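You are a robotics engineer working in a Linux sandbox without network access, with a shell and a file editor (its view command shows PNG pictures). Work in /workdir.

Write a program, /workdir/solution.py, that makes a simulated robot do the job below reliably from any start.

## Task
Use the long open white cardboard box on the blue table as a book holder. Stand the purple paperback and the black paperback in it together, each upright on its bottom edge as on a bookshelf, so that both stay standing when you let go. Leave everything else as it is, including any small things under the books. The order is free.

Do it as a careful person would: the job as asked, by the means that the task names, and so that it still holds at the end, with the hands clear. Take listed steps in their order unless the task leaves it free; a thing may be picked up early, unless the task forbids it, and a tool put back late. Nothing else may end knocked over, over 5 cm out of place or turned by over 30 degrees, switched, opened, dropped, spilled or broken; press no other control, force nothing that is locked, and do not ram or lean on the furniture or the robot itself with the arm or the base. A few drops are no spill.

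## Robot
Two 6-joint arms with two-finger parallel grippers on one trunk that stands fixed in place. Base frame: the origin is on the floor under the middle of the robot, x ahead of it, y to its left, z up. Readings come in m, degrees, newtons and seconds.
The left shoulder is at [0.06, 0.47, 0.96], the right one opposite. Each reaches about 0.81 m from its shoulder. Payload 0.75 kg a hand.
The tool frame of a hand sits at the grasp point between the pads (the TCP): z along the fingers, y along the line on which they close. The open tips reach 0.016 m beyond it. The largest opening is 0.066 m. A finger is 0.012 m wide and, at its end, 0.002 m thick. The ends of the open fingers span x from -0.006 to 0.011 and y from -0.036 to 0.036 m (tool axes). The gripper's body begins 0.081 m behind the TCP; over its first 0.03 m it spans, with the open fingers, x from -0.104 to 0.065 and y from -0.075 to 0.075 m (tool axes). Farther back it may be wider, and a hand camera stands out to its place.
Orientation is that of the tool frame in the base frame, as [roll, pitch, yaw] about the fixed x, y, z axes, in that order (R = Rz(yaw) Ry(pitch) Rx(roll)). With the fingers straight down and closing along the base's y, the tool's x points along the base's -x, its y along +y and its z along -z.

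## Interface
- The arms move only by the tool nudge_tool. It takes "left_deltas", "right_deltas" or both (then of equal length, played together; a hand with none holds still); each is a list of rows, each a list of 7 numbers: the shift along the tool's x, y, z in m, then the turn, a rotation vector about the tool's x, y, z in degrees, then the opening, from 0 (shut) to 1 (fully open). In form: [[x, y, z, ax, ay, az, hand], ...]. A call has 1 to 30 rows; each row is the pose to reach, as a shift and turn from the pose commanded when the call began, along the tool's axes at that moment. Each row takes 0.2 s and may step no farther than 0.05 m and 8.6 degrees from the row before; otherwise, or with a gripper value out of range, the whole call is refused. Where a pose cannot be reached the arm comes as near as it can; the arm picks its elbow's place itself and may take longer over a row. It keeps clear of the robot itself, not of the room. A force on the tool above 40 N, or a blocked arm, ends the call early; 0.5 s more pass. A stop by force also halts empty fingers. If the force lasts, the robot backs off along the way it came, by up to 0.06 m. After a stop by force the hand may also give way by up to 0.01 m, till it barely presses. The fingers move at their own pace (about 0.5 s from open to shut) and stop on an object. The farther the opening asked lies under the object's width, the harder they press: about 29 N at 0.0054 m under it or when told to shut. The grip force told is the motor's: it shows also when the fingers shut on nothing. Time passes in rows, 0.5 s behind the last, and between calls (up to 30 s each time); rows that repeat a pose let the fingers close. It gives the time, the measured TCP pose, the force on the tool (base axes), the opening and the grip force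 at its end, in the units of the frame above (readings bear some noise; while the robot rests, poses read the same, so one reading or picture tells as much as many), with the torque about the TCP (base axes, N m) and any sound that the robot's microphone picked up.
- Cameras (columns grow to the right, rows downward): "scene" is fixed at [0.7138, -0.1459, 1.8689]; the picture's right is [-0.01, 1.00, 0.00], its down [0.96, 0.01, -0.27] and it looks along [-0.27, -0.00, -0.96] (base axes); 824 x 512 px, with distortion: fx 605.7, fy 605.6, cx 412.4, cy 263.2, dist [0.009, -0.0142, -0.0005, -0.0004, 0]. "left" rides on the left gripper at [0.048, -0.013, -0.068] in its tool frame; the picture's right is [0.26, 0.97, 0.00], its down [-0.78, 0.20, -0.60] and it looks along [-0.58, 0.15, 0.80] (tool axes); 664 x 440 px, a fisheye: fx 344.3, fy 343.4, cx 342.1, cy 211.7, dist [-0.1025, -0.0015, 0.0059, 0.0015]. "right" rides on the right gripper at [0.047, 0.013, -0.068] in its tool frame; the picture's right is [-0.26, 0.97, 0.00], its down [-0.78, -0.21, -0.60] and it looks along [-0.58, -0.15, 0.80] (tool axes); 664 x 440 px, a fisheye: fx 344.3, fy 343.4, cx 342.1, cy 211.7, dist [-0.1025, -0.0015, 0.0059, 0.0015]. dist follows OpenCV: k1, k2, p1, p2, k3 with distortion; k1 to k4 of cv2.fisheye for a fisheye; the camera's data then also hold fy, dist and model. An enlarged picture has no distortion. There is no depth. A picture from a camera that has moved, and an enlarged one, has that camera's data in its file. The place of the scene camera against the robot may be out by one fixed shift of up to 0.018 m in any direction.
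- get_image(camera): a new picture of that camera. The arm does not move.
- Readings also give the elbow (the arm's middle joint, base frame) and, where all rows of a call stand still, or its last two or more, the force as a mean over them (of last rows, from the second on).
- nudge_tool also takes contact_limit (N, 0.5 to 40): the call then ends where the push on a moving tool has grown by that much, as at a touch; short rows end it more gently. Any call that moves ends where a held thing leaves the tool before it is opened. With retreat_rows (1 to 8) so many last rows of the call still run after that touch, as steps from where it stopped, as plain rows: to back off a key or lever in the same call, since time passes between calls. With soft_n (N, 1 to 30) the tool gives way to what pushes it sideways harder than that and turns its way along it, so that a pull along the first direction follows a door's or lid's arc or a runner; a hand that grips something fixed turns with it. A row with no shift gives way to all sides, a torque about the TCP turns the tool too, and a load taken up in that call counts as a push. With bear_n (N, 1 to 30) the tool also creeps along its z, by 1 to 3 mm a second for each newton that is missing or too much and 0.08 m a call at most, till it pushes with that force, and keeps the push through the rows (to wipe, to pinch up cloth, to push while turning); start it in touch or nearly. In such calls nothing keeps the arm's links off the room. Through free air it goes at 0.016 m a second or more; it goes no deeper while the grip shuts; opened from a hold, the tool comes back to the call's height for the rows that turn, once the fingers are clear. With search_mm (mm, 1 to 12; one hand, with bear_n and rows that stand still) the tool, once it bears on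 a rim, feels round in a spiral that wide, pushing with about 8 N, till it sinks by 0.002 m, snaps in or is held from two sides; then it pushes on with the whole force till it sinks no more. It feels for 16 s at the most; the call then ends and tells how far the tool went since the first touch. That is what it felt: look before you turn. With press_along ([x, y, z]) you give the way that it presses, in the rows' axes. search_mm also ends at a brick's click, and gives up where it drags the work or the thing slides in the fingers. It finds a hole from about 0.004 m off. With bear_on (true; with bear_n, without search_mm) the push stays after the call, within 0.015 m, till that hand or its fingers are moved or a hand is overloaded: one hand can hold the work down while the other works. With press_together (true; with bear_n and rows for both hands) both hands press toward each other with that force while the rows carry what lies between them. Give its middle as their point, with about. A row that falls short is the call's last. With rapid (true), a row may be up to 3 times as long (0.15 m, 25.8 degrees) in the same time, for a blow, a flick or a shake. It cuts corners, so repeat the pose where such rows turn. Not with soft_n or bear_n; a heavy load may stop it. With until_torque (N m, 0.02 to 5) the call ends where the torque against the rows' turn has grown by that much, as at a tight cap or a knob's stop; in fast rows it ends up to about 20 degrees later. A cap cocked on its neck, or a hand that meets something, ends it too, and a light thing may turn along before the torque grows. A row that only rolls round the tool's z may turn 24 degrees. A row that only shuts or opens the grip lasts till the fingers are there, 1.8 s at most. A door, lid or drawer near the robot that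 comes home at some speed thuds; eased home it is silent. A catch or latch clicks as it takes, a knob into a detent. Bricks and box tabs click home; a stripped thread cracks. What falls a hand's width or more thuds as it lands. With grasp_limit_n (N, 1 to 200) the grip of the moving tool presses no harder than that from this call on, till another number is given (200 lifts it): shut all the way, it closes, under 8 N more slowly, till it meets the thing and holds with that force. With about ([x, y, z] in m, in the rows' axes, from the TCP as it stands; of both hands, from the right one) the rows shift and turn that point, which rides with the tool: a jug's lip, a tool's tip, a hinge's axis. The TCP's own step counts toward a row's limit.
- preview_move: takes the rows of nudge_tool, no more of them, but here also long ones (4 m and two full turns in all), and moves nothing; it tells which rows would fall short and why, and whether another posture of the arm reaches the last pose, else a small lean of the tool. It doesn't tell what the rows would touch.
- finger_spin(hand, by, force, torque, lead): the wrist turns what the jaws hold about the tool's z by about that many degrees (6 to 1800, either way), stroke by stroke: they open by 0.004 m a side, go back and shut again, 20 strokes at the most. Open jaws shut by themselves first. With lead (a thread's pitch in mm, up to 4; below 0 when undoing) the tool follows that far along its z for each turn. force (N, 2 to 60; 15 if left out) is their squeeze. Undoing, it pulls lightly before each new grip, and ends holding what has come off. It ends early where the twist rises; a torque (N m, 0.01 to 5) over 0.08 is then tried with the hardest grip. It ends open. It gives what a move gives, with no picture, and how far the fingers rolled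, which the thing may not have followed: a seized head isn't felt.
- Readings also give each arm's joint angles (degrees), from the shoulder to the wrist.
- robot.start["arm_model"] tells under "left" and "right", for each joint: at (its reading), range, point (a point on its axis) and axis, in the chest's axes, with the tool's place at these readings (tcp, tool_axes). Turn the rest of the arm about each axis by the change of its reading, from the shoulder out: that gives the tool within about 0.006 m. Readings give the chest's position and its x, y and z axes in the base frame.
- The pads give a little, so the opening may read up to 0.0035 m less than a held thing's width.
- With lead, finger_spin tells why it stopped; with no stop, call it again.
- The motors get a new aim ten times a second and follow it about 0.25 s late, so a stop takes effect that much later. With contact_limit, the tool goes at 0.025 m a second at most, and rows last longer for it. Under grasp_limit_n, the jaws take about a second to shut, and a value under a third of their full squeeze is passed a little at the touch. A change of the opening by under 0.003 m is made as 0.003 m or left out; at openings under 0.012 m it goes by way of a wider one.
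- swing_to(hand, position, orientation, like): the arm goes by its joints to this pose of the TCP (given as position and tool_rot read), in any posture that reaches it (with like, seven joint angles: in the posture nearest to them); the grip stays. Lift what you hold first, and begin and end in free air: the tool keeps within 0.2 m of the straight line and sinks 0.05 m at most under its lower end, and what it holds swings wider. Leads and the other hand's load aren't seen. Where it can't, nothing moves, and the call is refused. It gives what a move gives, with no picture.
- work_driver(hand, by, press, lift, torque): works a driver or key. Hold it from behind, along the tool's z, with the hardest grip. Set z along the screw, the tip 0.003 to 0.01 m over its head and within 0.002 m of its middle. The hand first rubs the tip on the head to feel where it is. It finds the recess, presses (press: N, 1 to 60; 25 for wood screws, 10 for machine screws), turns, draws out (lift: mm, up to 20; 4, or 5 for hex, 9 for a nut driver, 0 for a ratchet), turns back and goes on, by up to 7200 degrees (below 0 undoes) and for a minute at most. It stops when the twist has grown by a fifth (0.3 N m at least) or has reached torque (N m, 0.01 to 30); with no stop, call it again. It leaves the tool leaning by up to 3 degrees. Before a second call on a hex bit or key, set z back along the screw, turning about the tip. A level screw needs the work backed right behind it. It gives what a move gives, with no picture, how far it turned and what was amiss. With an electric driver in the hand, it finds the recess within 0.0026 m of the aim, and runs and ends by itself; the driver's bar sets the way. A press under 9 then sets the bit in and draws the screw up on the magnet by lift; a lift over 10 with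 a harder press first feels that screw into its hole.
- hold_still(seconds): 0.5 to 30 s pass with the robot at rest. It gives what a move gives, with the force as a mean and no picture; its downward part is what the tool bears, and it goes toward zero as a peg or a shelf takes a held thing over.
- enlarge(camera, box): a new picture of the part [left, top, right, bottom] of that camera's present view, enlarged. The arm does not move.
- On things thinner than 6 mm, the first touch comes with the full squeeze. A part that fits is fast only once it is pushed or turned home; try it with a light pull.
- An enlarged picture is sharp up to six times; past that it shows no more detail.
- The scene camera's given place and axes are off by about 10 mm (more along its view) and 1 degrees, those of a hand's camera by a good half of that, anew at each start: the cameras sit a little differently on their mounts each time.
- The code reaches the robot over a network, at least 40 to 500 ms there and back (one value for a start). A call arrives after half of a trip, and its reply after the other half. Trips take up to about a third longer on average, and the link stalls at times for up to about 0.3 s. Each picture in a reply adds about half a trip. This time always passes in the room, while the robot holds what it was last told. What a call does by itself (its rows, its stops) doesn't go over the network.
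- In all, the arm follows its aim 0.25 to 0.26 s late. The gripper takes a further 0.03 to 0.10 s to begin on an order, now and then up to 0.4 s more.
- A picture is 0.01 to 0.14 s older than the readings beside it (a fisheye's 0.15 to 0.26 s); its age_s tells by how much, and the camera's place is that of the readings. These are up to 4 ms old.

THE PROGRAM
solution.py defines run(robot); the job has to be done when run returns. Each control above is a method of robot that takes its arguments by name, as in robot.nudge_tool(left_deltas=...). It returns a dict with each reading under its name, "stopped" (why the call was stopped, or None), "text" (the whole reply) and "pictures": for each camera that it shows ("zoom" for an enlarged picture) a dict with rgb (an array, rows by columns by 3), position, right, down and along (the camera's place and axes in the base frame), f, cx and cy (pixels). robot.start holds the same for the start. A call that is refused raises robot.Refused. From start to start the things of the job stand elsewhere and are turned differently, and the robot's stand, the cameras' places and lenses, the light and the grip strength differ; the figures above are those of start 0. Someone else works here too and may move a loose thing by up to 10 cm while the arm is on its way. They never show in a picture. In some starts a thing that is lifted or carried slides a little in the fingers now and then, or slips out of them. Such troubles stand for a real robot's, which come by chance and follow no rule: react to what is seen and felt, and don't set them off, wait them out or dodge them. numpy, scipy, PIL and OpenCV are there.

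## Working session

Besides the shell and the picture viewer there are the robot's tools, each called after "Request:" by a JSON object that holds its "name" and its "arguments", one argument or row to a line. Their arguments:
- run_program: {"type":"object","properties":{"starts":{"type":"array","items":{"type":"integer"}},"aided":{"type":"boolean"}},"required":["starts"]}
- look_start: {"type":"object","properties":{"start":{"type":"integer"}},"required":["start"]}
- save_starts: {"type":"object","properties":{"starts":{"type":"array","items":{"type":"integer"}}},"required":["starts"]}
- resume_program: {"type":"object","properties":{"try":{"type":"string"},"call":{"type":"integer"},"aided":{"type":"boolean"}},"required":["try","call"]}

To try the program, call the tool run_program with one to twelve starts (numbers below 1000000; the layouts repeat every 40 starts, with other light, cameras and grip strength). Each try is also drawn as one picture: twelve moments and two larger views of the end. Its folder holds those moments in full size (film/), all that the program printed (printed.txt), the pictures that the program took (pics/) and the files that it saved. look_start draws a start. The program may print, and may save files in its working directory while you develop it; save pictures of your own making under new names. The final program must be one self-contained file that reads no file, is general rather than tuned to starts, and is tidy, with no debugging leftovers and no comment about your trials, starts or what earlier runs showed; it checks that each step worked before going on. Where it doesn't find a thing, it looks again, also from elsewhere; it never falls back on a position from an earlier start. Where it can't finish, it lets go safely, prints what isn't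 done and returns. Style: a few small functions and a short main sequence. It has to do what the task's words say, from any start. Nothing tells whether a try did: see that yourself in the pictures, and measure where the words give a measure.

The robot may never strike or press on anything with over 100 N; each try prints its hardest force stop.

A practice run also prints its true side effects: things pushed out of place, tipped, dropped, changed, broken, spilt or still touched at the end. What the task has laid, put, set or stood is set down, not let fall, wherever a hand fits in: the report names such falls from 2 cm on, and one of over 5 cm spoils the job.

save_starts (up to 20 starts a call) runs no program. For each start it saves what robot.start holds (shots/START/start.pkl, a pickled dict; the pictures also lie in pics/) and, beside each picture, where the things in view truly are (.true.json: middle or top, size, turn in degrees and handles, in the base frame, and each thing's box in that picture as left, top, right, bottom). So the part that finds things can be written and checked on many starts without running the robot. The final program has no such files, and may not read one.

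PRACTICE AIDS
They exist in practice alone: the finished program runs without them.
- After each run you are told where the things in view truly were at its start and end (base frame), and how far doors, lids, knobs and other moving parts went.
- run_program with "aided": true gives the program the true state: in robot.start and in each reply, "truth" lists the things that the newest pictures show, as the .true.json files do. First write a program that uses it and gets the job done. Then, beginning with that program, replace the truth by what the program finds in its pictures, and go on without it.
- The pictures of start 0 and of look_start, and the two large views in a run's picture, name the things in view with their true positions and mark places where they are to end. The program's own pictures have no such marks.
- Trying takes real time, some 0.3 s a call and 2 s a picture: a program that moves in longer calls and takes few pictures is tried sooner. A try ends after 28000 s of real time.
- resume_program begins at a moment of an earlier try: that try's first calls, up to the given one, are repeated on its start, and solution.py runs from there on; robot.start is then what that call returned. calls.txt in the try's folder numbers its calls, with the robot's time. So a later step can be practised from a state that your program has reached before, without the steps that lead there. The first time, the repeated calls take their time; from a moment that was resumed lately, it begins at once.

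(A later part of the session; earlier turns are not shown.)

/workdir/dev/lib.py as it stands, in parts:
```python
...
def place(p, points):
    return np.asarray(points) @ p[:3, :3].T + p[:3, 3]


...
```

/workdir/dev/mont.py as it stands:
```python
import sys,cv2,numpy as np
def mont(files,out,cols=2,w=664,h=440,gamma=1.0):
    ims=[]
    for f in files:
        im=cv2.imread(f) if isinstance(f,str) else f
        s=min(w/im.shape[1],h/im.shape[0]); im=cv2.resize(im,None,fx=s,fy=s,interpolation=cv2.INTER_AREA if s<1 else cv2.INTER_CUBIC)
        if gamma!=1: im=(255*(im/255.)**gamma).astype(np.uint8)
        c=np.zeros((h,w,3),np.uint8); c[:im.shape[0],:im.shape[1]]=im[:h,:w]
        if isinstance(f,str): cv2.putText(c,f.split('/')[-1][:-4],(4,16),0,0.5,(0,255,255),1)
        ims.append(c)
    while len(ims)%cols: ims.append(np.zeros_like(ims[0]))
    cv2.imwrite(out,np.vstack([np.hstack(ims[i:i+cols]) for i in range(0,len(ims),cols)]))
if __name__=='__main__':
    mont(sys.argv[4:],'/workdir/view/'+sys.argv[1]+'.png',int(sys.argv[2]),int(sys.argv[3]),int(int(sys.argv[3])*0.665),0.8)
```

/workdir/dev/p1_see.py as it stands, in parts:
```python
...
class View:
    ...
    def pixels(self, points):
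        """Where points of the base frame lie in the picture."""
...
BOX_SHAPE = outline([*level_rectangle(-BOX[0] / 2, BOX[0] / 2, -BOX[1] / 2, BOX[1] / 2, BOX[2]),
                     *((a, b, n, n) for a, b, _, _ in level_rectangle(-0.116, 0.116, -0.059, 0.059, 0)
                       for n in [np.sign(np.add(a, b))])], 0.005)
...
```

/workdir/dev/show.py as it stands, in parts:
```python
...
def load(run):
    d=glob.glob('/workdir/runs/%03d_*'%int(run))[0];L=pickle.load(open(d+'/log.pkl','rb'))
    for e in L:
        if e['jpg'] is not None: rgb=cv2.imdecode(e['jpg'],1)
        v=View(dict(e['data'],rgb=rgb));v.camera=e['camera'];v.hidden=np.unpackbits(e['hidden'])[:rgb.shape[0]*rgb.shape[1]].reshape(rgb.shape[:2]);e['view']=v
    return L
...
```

```bash
cd /workdir/dev; mv ../runs/009_start1 ../runs/009b 2>/dev/null; mv ../runs/009b ../runs/009_start1; sed -i "s#d=glob.glob('/workdir/runs/%03d_\*'%int(run))\[0\]#n,s=run.split('.');d='/workdir/runs/%03d_start%s'%(int(n),s)#" show.py; grep -v '^   #' ../runs/009_start1/printed.txt | cut -c1-170; python3 show.py 5 390 9.1
```

```text
#3 left pap[ 0.601 -0.238  0.799] y88 t90 f0.788 tis[0.593 0.099 0.756] y0 t0 f0.720 pap[0.6   0.257 0.799] y88 t90 f0.788
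      fit calibrate fing share 0.88 n146 at [0.302 0.561 1.065] h179.9 lean(y,z) [ 1.2 -0.2] step [1. 0. 9.] [-0.1 -0.   0. ]
#6 right pap[ 0.601 -0.238  0.799] y88 t90 f0.788 tis[0.593 0.099 0.756] y0 t0 f0.720 pap[0.6   0.257 0.799] y88 t90 f0.788
      fit calibrate fing share 0.86 n146 at [ 0.299 -0.564  1.074] h-180.0 lean(y,z) [1.2 0.6] step [ 5. -2. -1.] [ 0.1  0.  -0. ]
#7 scene pap[ 0.601 -0.238  0.799] y88 t90 f0.788 tis[0.593 0.099 0.756] y0 t0 f0.720 pap[0.6   0.257 0.799] y88 t90 f0.788
purple right 60 left 60 (0, -0.025, 1) 1.08
#12 right pap[ 0.601 -0.238  0.799] y88 t90 f0.788 tis[0.593 0.099 0.756] y0 t0 f0.720 pap[0.6   0.257 0.799] y88 t90 f0.788
      fit see_close book share 0.88 n256 at [ 0.61  -0.244  0.804] h-9.5 lean(y,z) [-0.3  0.3] step [  5. -18.   7.] [ 0.3  0.2 -2. ]
#17 right pap[ 0.601 -0.238  0.799] y88 t90 f0.788 tis[0.593 0.099 0.756] y0 t0 f0.720 pap[0.6   0.257 0.799] y88 t90 f0.788
      fit see_close book share 0.88 n256 at [ 0.609 -0.244  0.796] h-9.1 lean(y,z) [-0.5  0.6] step [-1.  0. -8.] [0.3 0.3 0.3]
#19 right pap[ 0.601 -0.238  0.799] y88 t90 f0.788 tis[0.593 0.099 0.756] y0 t0 f0.720 pap[0.6   0.257 0.799] y88 t90 f0.788
      fit see_close book share 0.85 n256 at [ 0.609 -0.243  0.796] h-9.1 lean(y,z) [-0.8  0.5] step [-0.  0.  0.] [-0.   0.2  0. ]
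#22 right pap[ 0.601 -0.238  0.8  ] y37 t89 f0.786 tis[0.593 0.099 0.756] y0 t0 f0.720 pap[0.6   0.257 0.799] y88 t90 f0.788
      fit see_close book share 0.77 n256 at [ 0.607 -0.246  0.794] h-9.8 lean(y,z) [-2.6 -3.8] step [-2. -2.  1.] [ 0.3 -0.9 -0.5]
#24 right pap[ 0.602 -0.233  0.94 ] y38 t85 f0.916 tis[0.593 0.099 0.756] y0 t0 f0.720 pap[0.6   0.257 0.799] y88 t90 f0.788
      fit see_close book share 0.77 n256 at [ 0.607 -0.24   0.937] h-10.0 lean(y,z) [-6.5 -3.5] step [-1.  3. -1.] [ 1.2  0.8 -0.7]
#34 left pap[0.599 0.008 1.009] y128 t91 f0.996 tis[0.593 0.099 0.756] y0 t0 f0.720 pap[0.6   0.257 0.799] y88 t90 f0.788
      fit see_close book share 0.87 n256 at [0.593 0.009 0.995] h1.6 lean(y,z) [1.6 2.7] step [-15.   9. -15.] [ 2.7 -1.5  1.6]
#39 left pap[0.599 0.008 1.01 ] y129 t91 f0.997 tis[0.593 0.099 0.756] y0 t0 f0.720 pap[0.6   0.257 0.799] y88 t90 f0.788
      fit see_close book share 0.74 n256 at [0.585 0.013 0.998] h1.6 lean(y,z) [1.7 3.1] step [-8.  4.  3.] [ 0.4 -0.1 -0. ]
#42 left pap[0.599 0.007 1.011] y130 t91 f0.997 tis[0.593 0.099 0.756] y0 t0 f0.720 pap[0.6   0.257 0.799] y88 t90 f0.788
      fit see_close book share 0.41 n256 at [0.586 0.012 0.997] h1.7 lean(y,z) [1.6 2.9] step [ 1. -1. -1.] [-0.1  0.   0.1]
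#45 left pap[0.599 0.007 1.012] y124 t91 f0.998 tis[0.593 0.099 0.756] y0 t0 f0.720 pap[0.6   0.257 0.799] y88 t90 f0.788
      fit see_close book share 0.72 n256 at [0.587 0.001 0.995] h5.2 lean(y,z) [1.5 8. ] step [ 1. -9.  0.] [ 0.6 -2.   4. ]
viewpoint 80 0.27726665278345075 0.34990699775099926
#60 scene pap[0.524 0.078 0.985] y93 t6 f0.890 tis[0.593 0.099 0.756] y0 t0 f0.720 pap[0.6   0.257 0.799] y88 t90 f0.788
      fit see_box box share 0.58 n270 at [0.605 0.09  0.719] h0.1 lean(y,z) [ 0. -0.] step [-4.  0.  0.] [-0.  -0.  -0.2]
#61 right pap[0.524 0.078 0.985] y93 t6 f0.890 tis[0.593 0.099 0.756] y0 t0 f0.720 pap[0.6   0.257 0.799] y88 t90 f0.788
      fit __init__ box share 0.78 n270 at [0.6   0.115 0.722] h-0.4 lean(y,z) [-1.6  1.3] step [-5. 25.  3.] [ 1.3  1.6 -0.5]
#62 right pap[0.524 0.078 0.986] y93 t6 f0.891 tis[0.593 0.099 0.756] y0 t0 f0.720 pap[0.6   0.257 0.799] y88 t90 f0.788
      fit see book share 0.82 n234 at [0.526 0.059 0.99 ] h-180.0 lean(y,z) [ 5.3 -1.2] step [16. -8. -5.] [0.3 1.1 4.9]
#65 right pap[0.513 0.085 1.   ] y93 t1 f0.911 tis[0.593 0.099 0.756] y0 t0 f0.720 pap[0.6   0.257 0.799] y88 t90 f0.788
      fit see book share 0.87 n234 at [0.515 0.065 1.005] h-180.0 lean(y,z) [ 0.  -0.2] step [ 1. -1.  1.] [0.1 0.  0.2]
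#68 right pap[0.607 0.088 0.909] y94 t1 f0.820 tis[0.593 0.099 0.756] y0 t0 f0.720 pap[0.6   0.257 0.799] y88 t90 f0.788
      fit see book share 0.62 n235 at [0.61  0.067 0.913] h-179.0 lean(y,z) [-0.5 -0.8] step [-1. -3.  1.] [-1.   0.9 -0.3]
#75 right pap[0.602 0.086 0.905] y93 t0 f0.815 tis[0.593 0.099 0.756] y0 t0 f0.720 pap[0.6   0.257 0.799] y88 t90 f0.788
      fit see book share 0.58 n234 at [0.605 0.064 0.909] h-179.1 lean(y,z) [-0.1 -1. ] step [-0.  0. -0.] [-0.6  0.8  0. ]
#78 right pap[0.604 0.09  0.835] y92 t2 f0.745 tis[0.593 0.099 0.756] y0 t0 f0.720 pap[0.6   0.257 0.799] y88 t90 f0.788
      fit see book share 0.51 n143 at [0.606 0.067 0.839] h179.8 lean(y,z) [-0.3  0.7] step [-2. -1.  2.] [-0.2 -0.1 -0.2]
#80 right pap[0.605 0.088 0.812] y93 t1 f0.723 tis[0.593 0.099 0.756] y0 t0 f0.720 pap[0.6   0.257 0.799] y88 t90 f0.788
      fit see book share 0.55 n124 at [0.608 0.065 0.816] h-179.9 lean(y,z) [-0.5 -0.1] step [-0. -0.  1.] [-0.2 -0.1 -0.1]
#82 right pap[0.605 0.088 0.812] y93 t1 f0.723 tis[0.593 0.099 0.756] y0 t0 f0.720 pap[0.6   0.257 0.799] y88 t90 f0.788
      fit see book share 0.55 n124 at [0.608 0.066 0.816] h-179.9 lean(y,z) [-0.8  0. ] step [ 0. -0.  1.] [-0.1 -0.2  0. ]
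#84 right pap[0.606 0.088 0.812] y93 t1 f0.723 tis[0.593 0.099 0.756] y0 t0 f0.720 pap[0.6   0.257 0.799] y88 t90 f0.788
      fit see book share 0.56 n124 at [0.608 0.066 0.816] h-179.8 lean(y,z) [-0.8  0.2] step [0. 0. 1.] [-0.1 -0.2  0.1]
#90 right pap[0.605 0.09  0.812] y93 t0 f0.723 tis[0.593 0.099 0.756] y0 t0 f0.720 pap[0.6   0.257 0.799] y88 t90 f0.788
      fit see book share 0.42 n142 at [0.607 0.067 0.811] h-179.5 lean(y,z) [ 0.  -0.1] step [-1. -2.  2.] [-0.5  0.1  0. ]
black left 60 left 60 (-0.035, 0.025, 1) 0.27
#103 left pap[0.605 0.09  0.812] y93 t0 f0.723 tis[0.593 0.099 0.756] y0 t0 f0.720 pap[0.6   0.257 0.799] y88 t90 f0.788
      fit see_close book share 0.93 n256 at [0.581 0.247 0.79 ] h-7.3 lean(y,z) [-0.2  2. ] step [-24. -22.  -8.] [ 2.   0.2 -2.7]
#108 left pap[0.605 0.09  0.812] y93 t0 f0.723 tis[0.593 0.099 0.756] y0 t0 f0.720 pap[0.6   0.257 0.799] y88 t90 f0.788
      fit see_close book share 0.76 n256 at [0.58  0.243 0.797] h-7.8 lean(y,z) [-0.8  1.9] step [-0. -3.  7.] [-0.1  0.6 -0.6]
#110 left pap[0.605 0.09  0.812] y93 t0 f0.723 tis[0.593 0.099 0.756] y0 t0 f0.720 pap[0.6   0.257 0.799] y88 t90 f0.788
      fit see_close book share 0.69 n256 at [0.583 0.242 0.797] h-8.2 lean(y,z) [-1.   1.7] step [ 3. -1. -0.] [-0.2  0.1 -0.4]
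#113 left pap[0.605 0.09  0.812] y93 t0 f0.723 tis[0.593 0.099 0.756] y0 t0 f0.720 pap[0.601 0.256 0.801] y-28 t88 f0.786
      fit see_close book share 0.88 n256 at [0.587 0.239 0.796] h-7.6 lean(y,z) [-2.   5.6] step [ 3. -3. -1.] [-0.6 -1.5  0.5]
#115 left pap[0.605 0.09  0.812] y93 t0 f0.723 tis[0.593 0.099 0.756] y0 t0 f0.720 pap[0.598 0.254 0.947] y-35 t83 f0.922
      fit see_close book share 0.89 n256 at [0.585 0.238 0.941] h-8.0 lean(y,z) [-6.5  5.5] step [ 3. -3. -0.] [-0.4  0.2  0.2]
viewpoint 80 0.05525994223420682 0.6494552969792996
#125 scene pap[0.605 0.09  0.812] y93 t0 f0.723 tis[0.593 0.099 0.756] y0 t0 f0.720 pap[0.483 0.113 0.991] y90 t3 f0.900
      fit see_box box share 0.55 n270 at [0.605 0.09  0.719] h-0.3 lean(y,z) [ 0. -0.] step [-0.  0. -0.] [-0.  -0.  -0.4]
#126 right pap[0.605 0.09  0.812] y93 t0 f0.723 tis[0.593 0.099 0.756] y0 t0 f0.720 pap[0.483 0.113 0.991] y90 t3 f0.901
      fit __init__ box share 0.68 n186 at [0.594 0.106 0.726] h-2.0 lean(y,z) [0.2 1.5] step [-11.  16.   7.] [ 1.5 -0.2 -1.6]
#127 right pap[0.605 0.09  0.812] y93 t0 f0.723 tis[0.593 0.099 0.756] y0 t0 f0.720 pap[0.483 0.113 0.991] y90 t3 f0.901
      fit see book share 0.88 n234 at [0.5   0.101 0.993] h178.9 lean(y,z) [ 2.3 -1.4] step [ 11. -19. -10.] [0.7 1.4 2.4]
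#130 right pap[0.605 0.09  0.812] y93 t0 f0.723 tis[0.593 0.099 0.756] y0 t0 f0.720 pap[0.463 0.125 1.002] y91 t2 f0.911
      fit see book share 0.85 n234 at [0.479 0.113 1.004] h179.6 lean(y,z) [-0.1 -0.1] step [ 2.  0. -0.] [0.  0.1 0.3]
#133 right pap[0.605 0.09  0.812] y93 t0 f0.723 tis[0.593 0.099 0.756] y0 t0 f0.720 pap[0.555 0.131 0.909] y92 t2 f0.818
      fit see book share 0.58 n235 at [0.57  0.115 0.908] h-179.9 lean(y,z) [-0.3 -0.7] step [ 2.  1. -0.] [-0.3  0.6 -0.4]
#136 right pap[0.605 0.09  0.812] y93 t0 f0.723 tis[0.593 0.099 0.756] y0 t0 f0.720 pap[0.557 0.133 0.841] y92 t1 f0.751
      fit see book share 0.61 n149 at [0.57  0.115 0.841] h179.6 lean(y,z) [0.  0.1] step [-0.  2.  0.] [-0.  -0.1 -0. ]
#138 right pap[0.605 0.09  0.812] y93 t0 f0.723 tis[0.593 0.099 0.756] y0 t0 f0.720 pap[0.557 0.135 0.813] y92 t1 f0.723
      fit see book share 0.56 n117 at [0.57  0.115 0.813] h179.7 lean(y,z) [-0.2  0.3] step [ 0.  1. -0.] [ 0.  -0.1  0.1]
#143 right pap[0.605 0.09  0.812] y93 t0 f0.723 tis[0.593 0.099 0.756] y0 t0 f0.720 pap[0.558 0.135 0.812] y92 t0 f0.723
      fit see book share 0.61 n142 at [0.571 0.116 0.812] h179.6 lean(y,z) [0.9 0.1] step [-2. -1.  1.] [ 0.1 -0.1  0.9]
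#150 scene pap[0.605 0.09  0.812] y93 t0 f0.723 tis[0.593 0.099 0.756] y0 t0 f0.720 pap[0.558 0.135 0.812] y92 t0 f0.723
```

View /workdir/view/a.png

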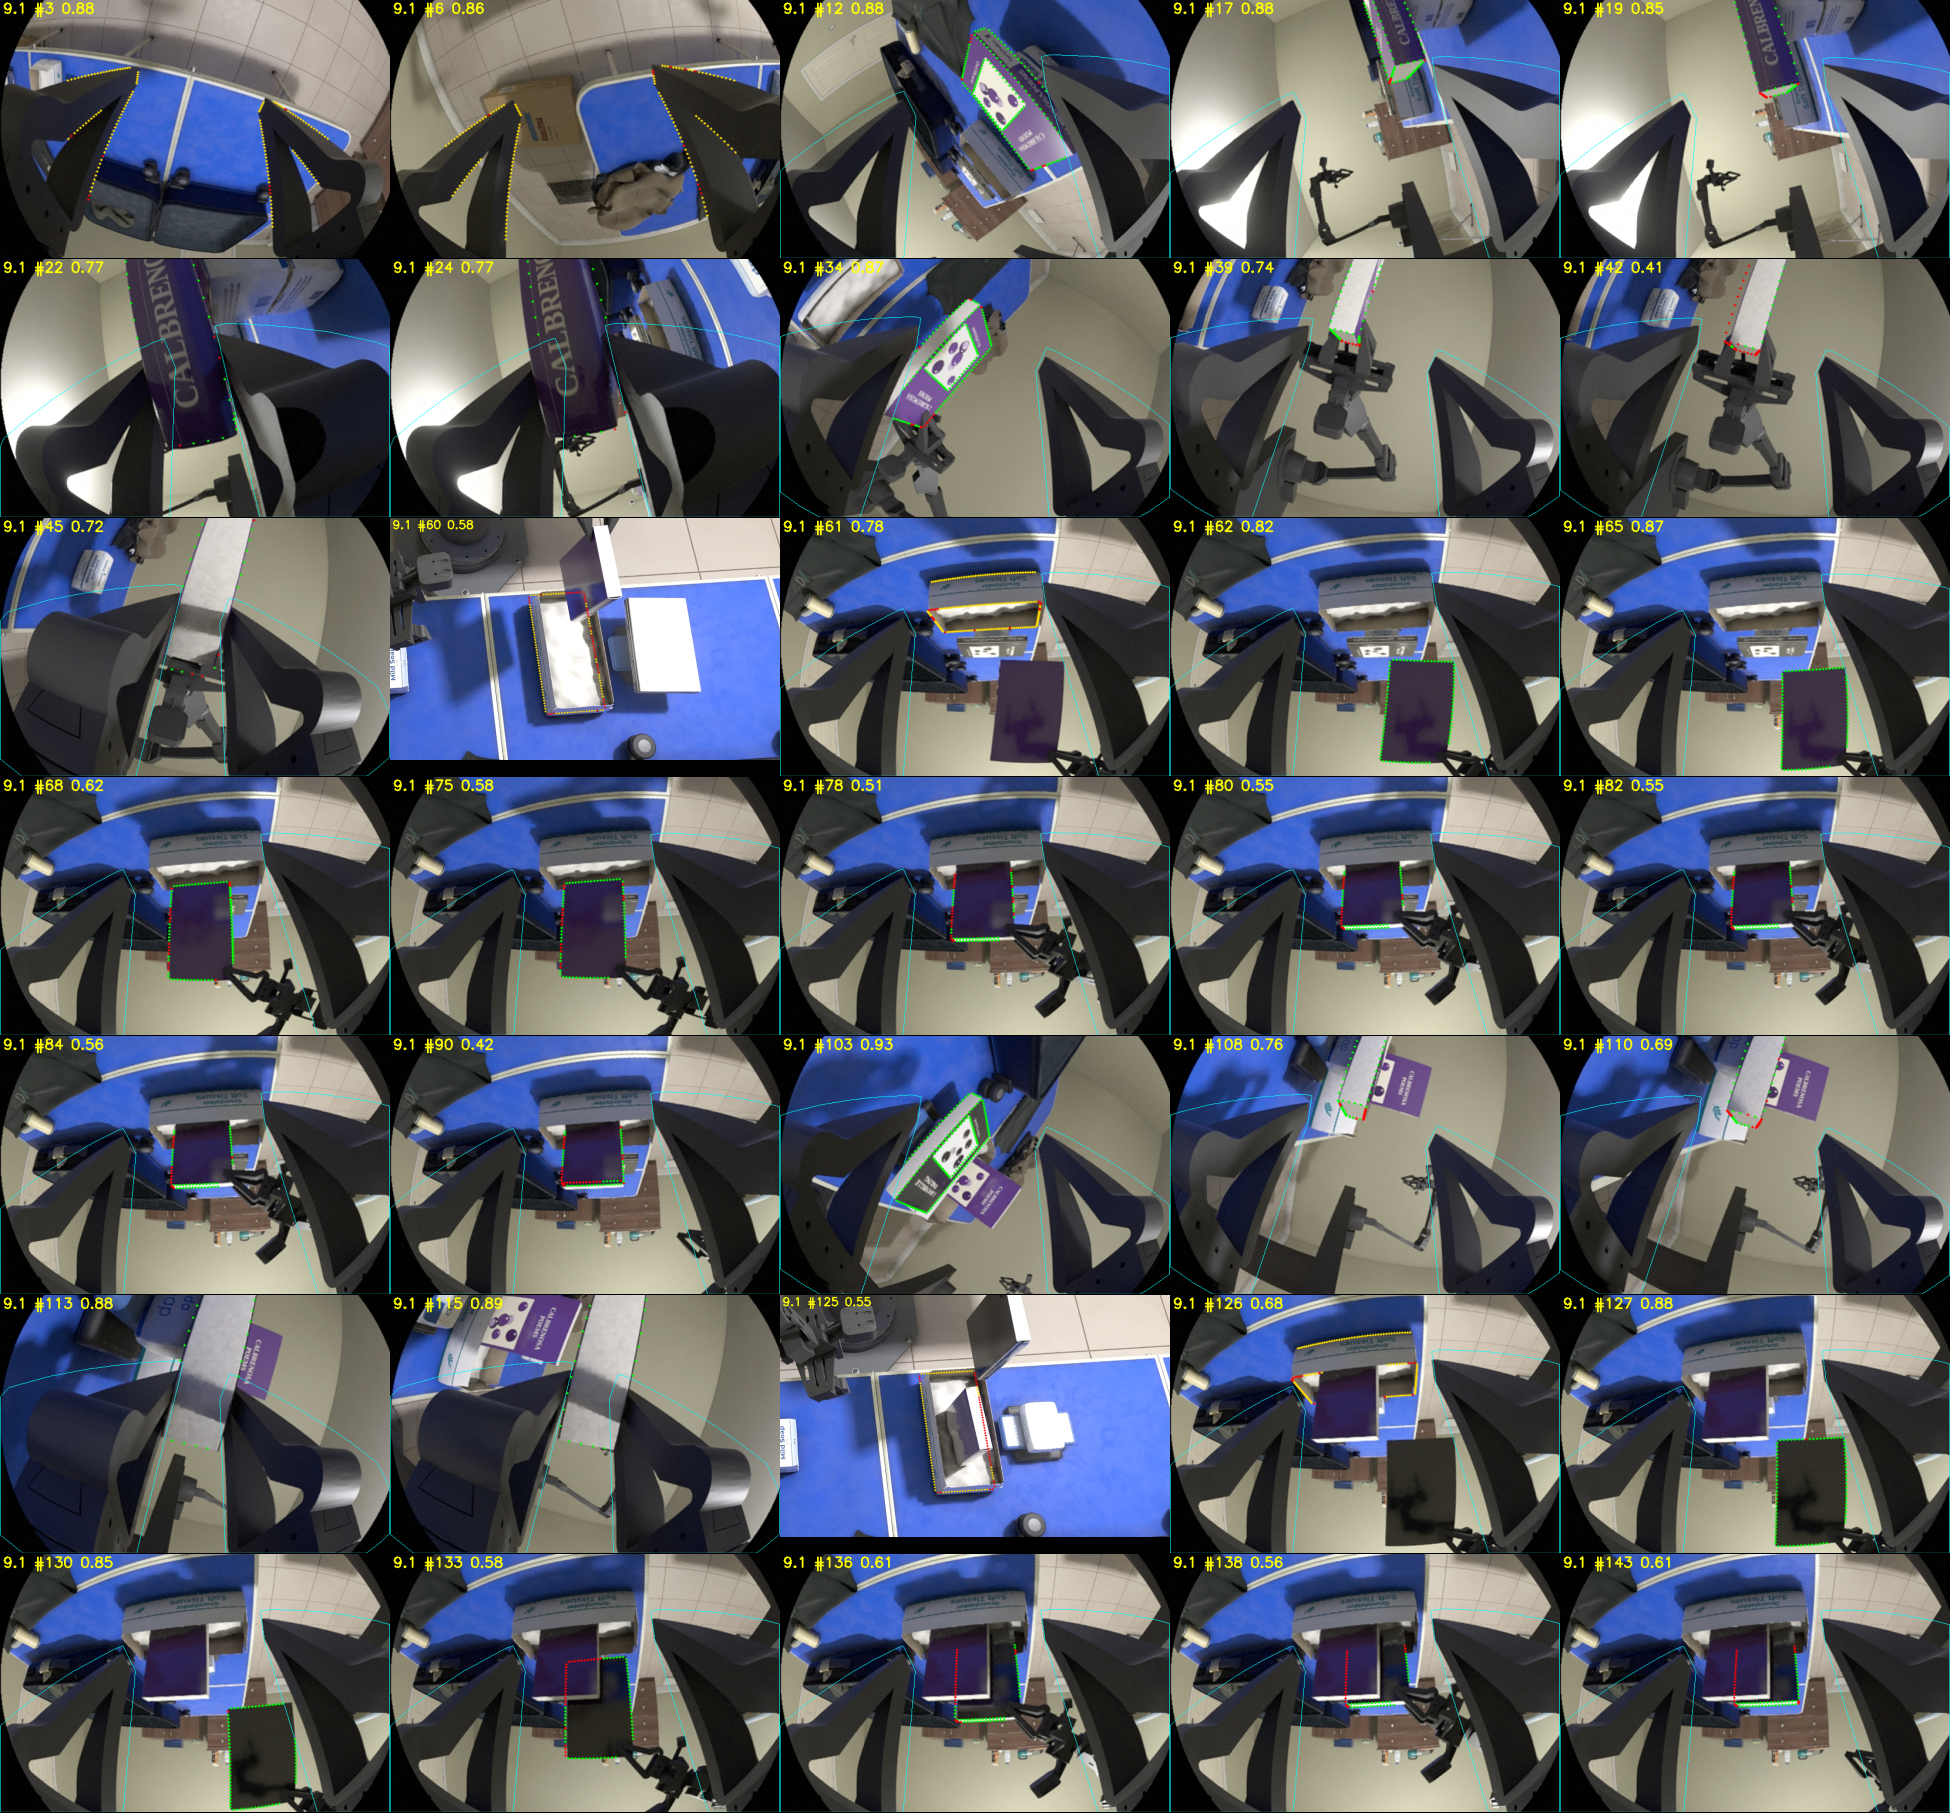

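```bash
cd /workdir/dev; cat > t_crop.py <<'E'
from show import *
ims=[]
for spec in sys.argv[1:]:
    run,c=spec.split(':')
    for e in load(run):
        if e['data'].get('call')==int(c) and e['kind']=='box':
            v=e['view'];px=v.pixels(place(e['pose'],BOX_SHAPE[0]));m=(px.min(0)+px.max(0))/2;h=(px.max(0)-px.min(0)).max()/2+20;k=900/(2*h)
            M=np.array([[k,0,450-k*m[0]],[0,k,450-k*m[1]]]);im=cv2.warpAffine(v.rgb[...,::-1],M,(900,900),flags=cv2.INTER_CUBIC);im=(255*(im/255.)**0.8).astype(np.uint8)
            for q in px[::2]: cv2.circle(im,tuple(np.int32((q*k+M[:,2]))),2,(0,0,255),-1)
            ims.append(im);break
mont(ims,'../view/a.png',2,900,900)
E
python3 t_crop.py 9.1:60 9.1:61 8.4:86 9.1:126
```

```text
(no output)
```

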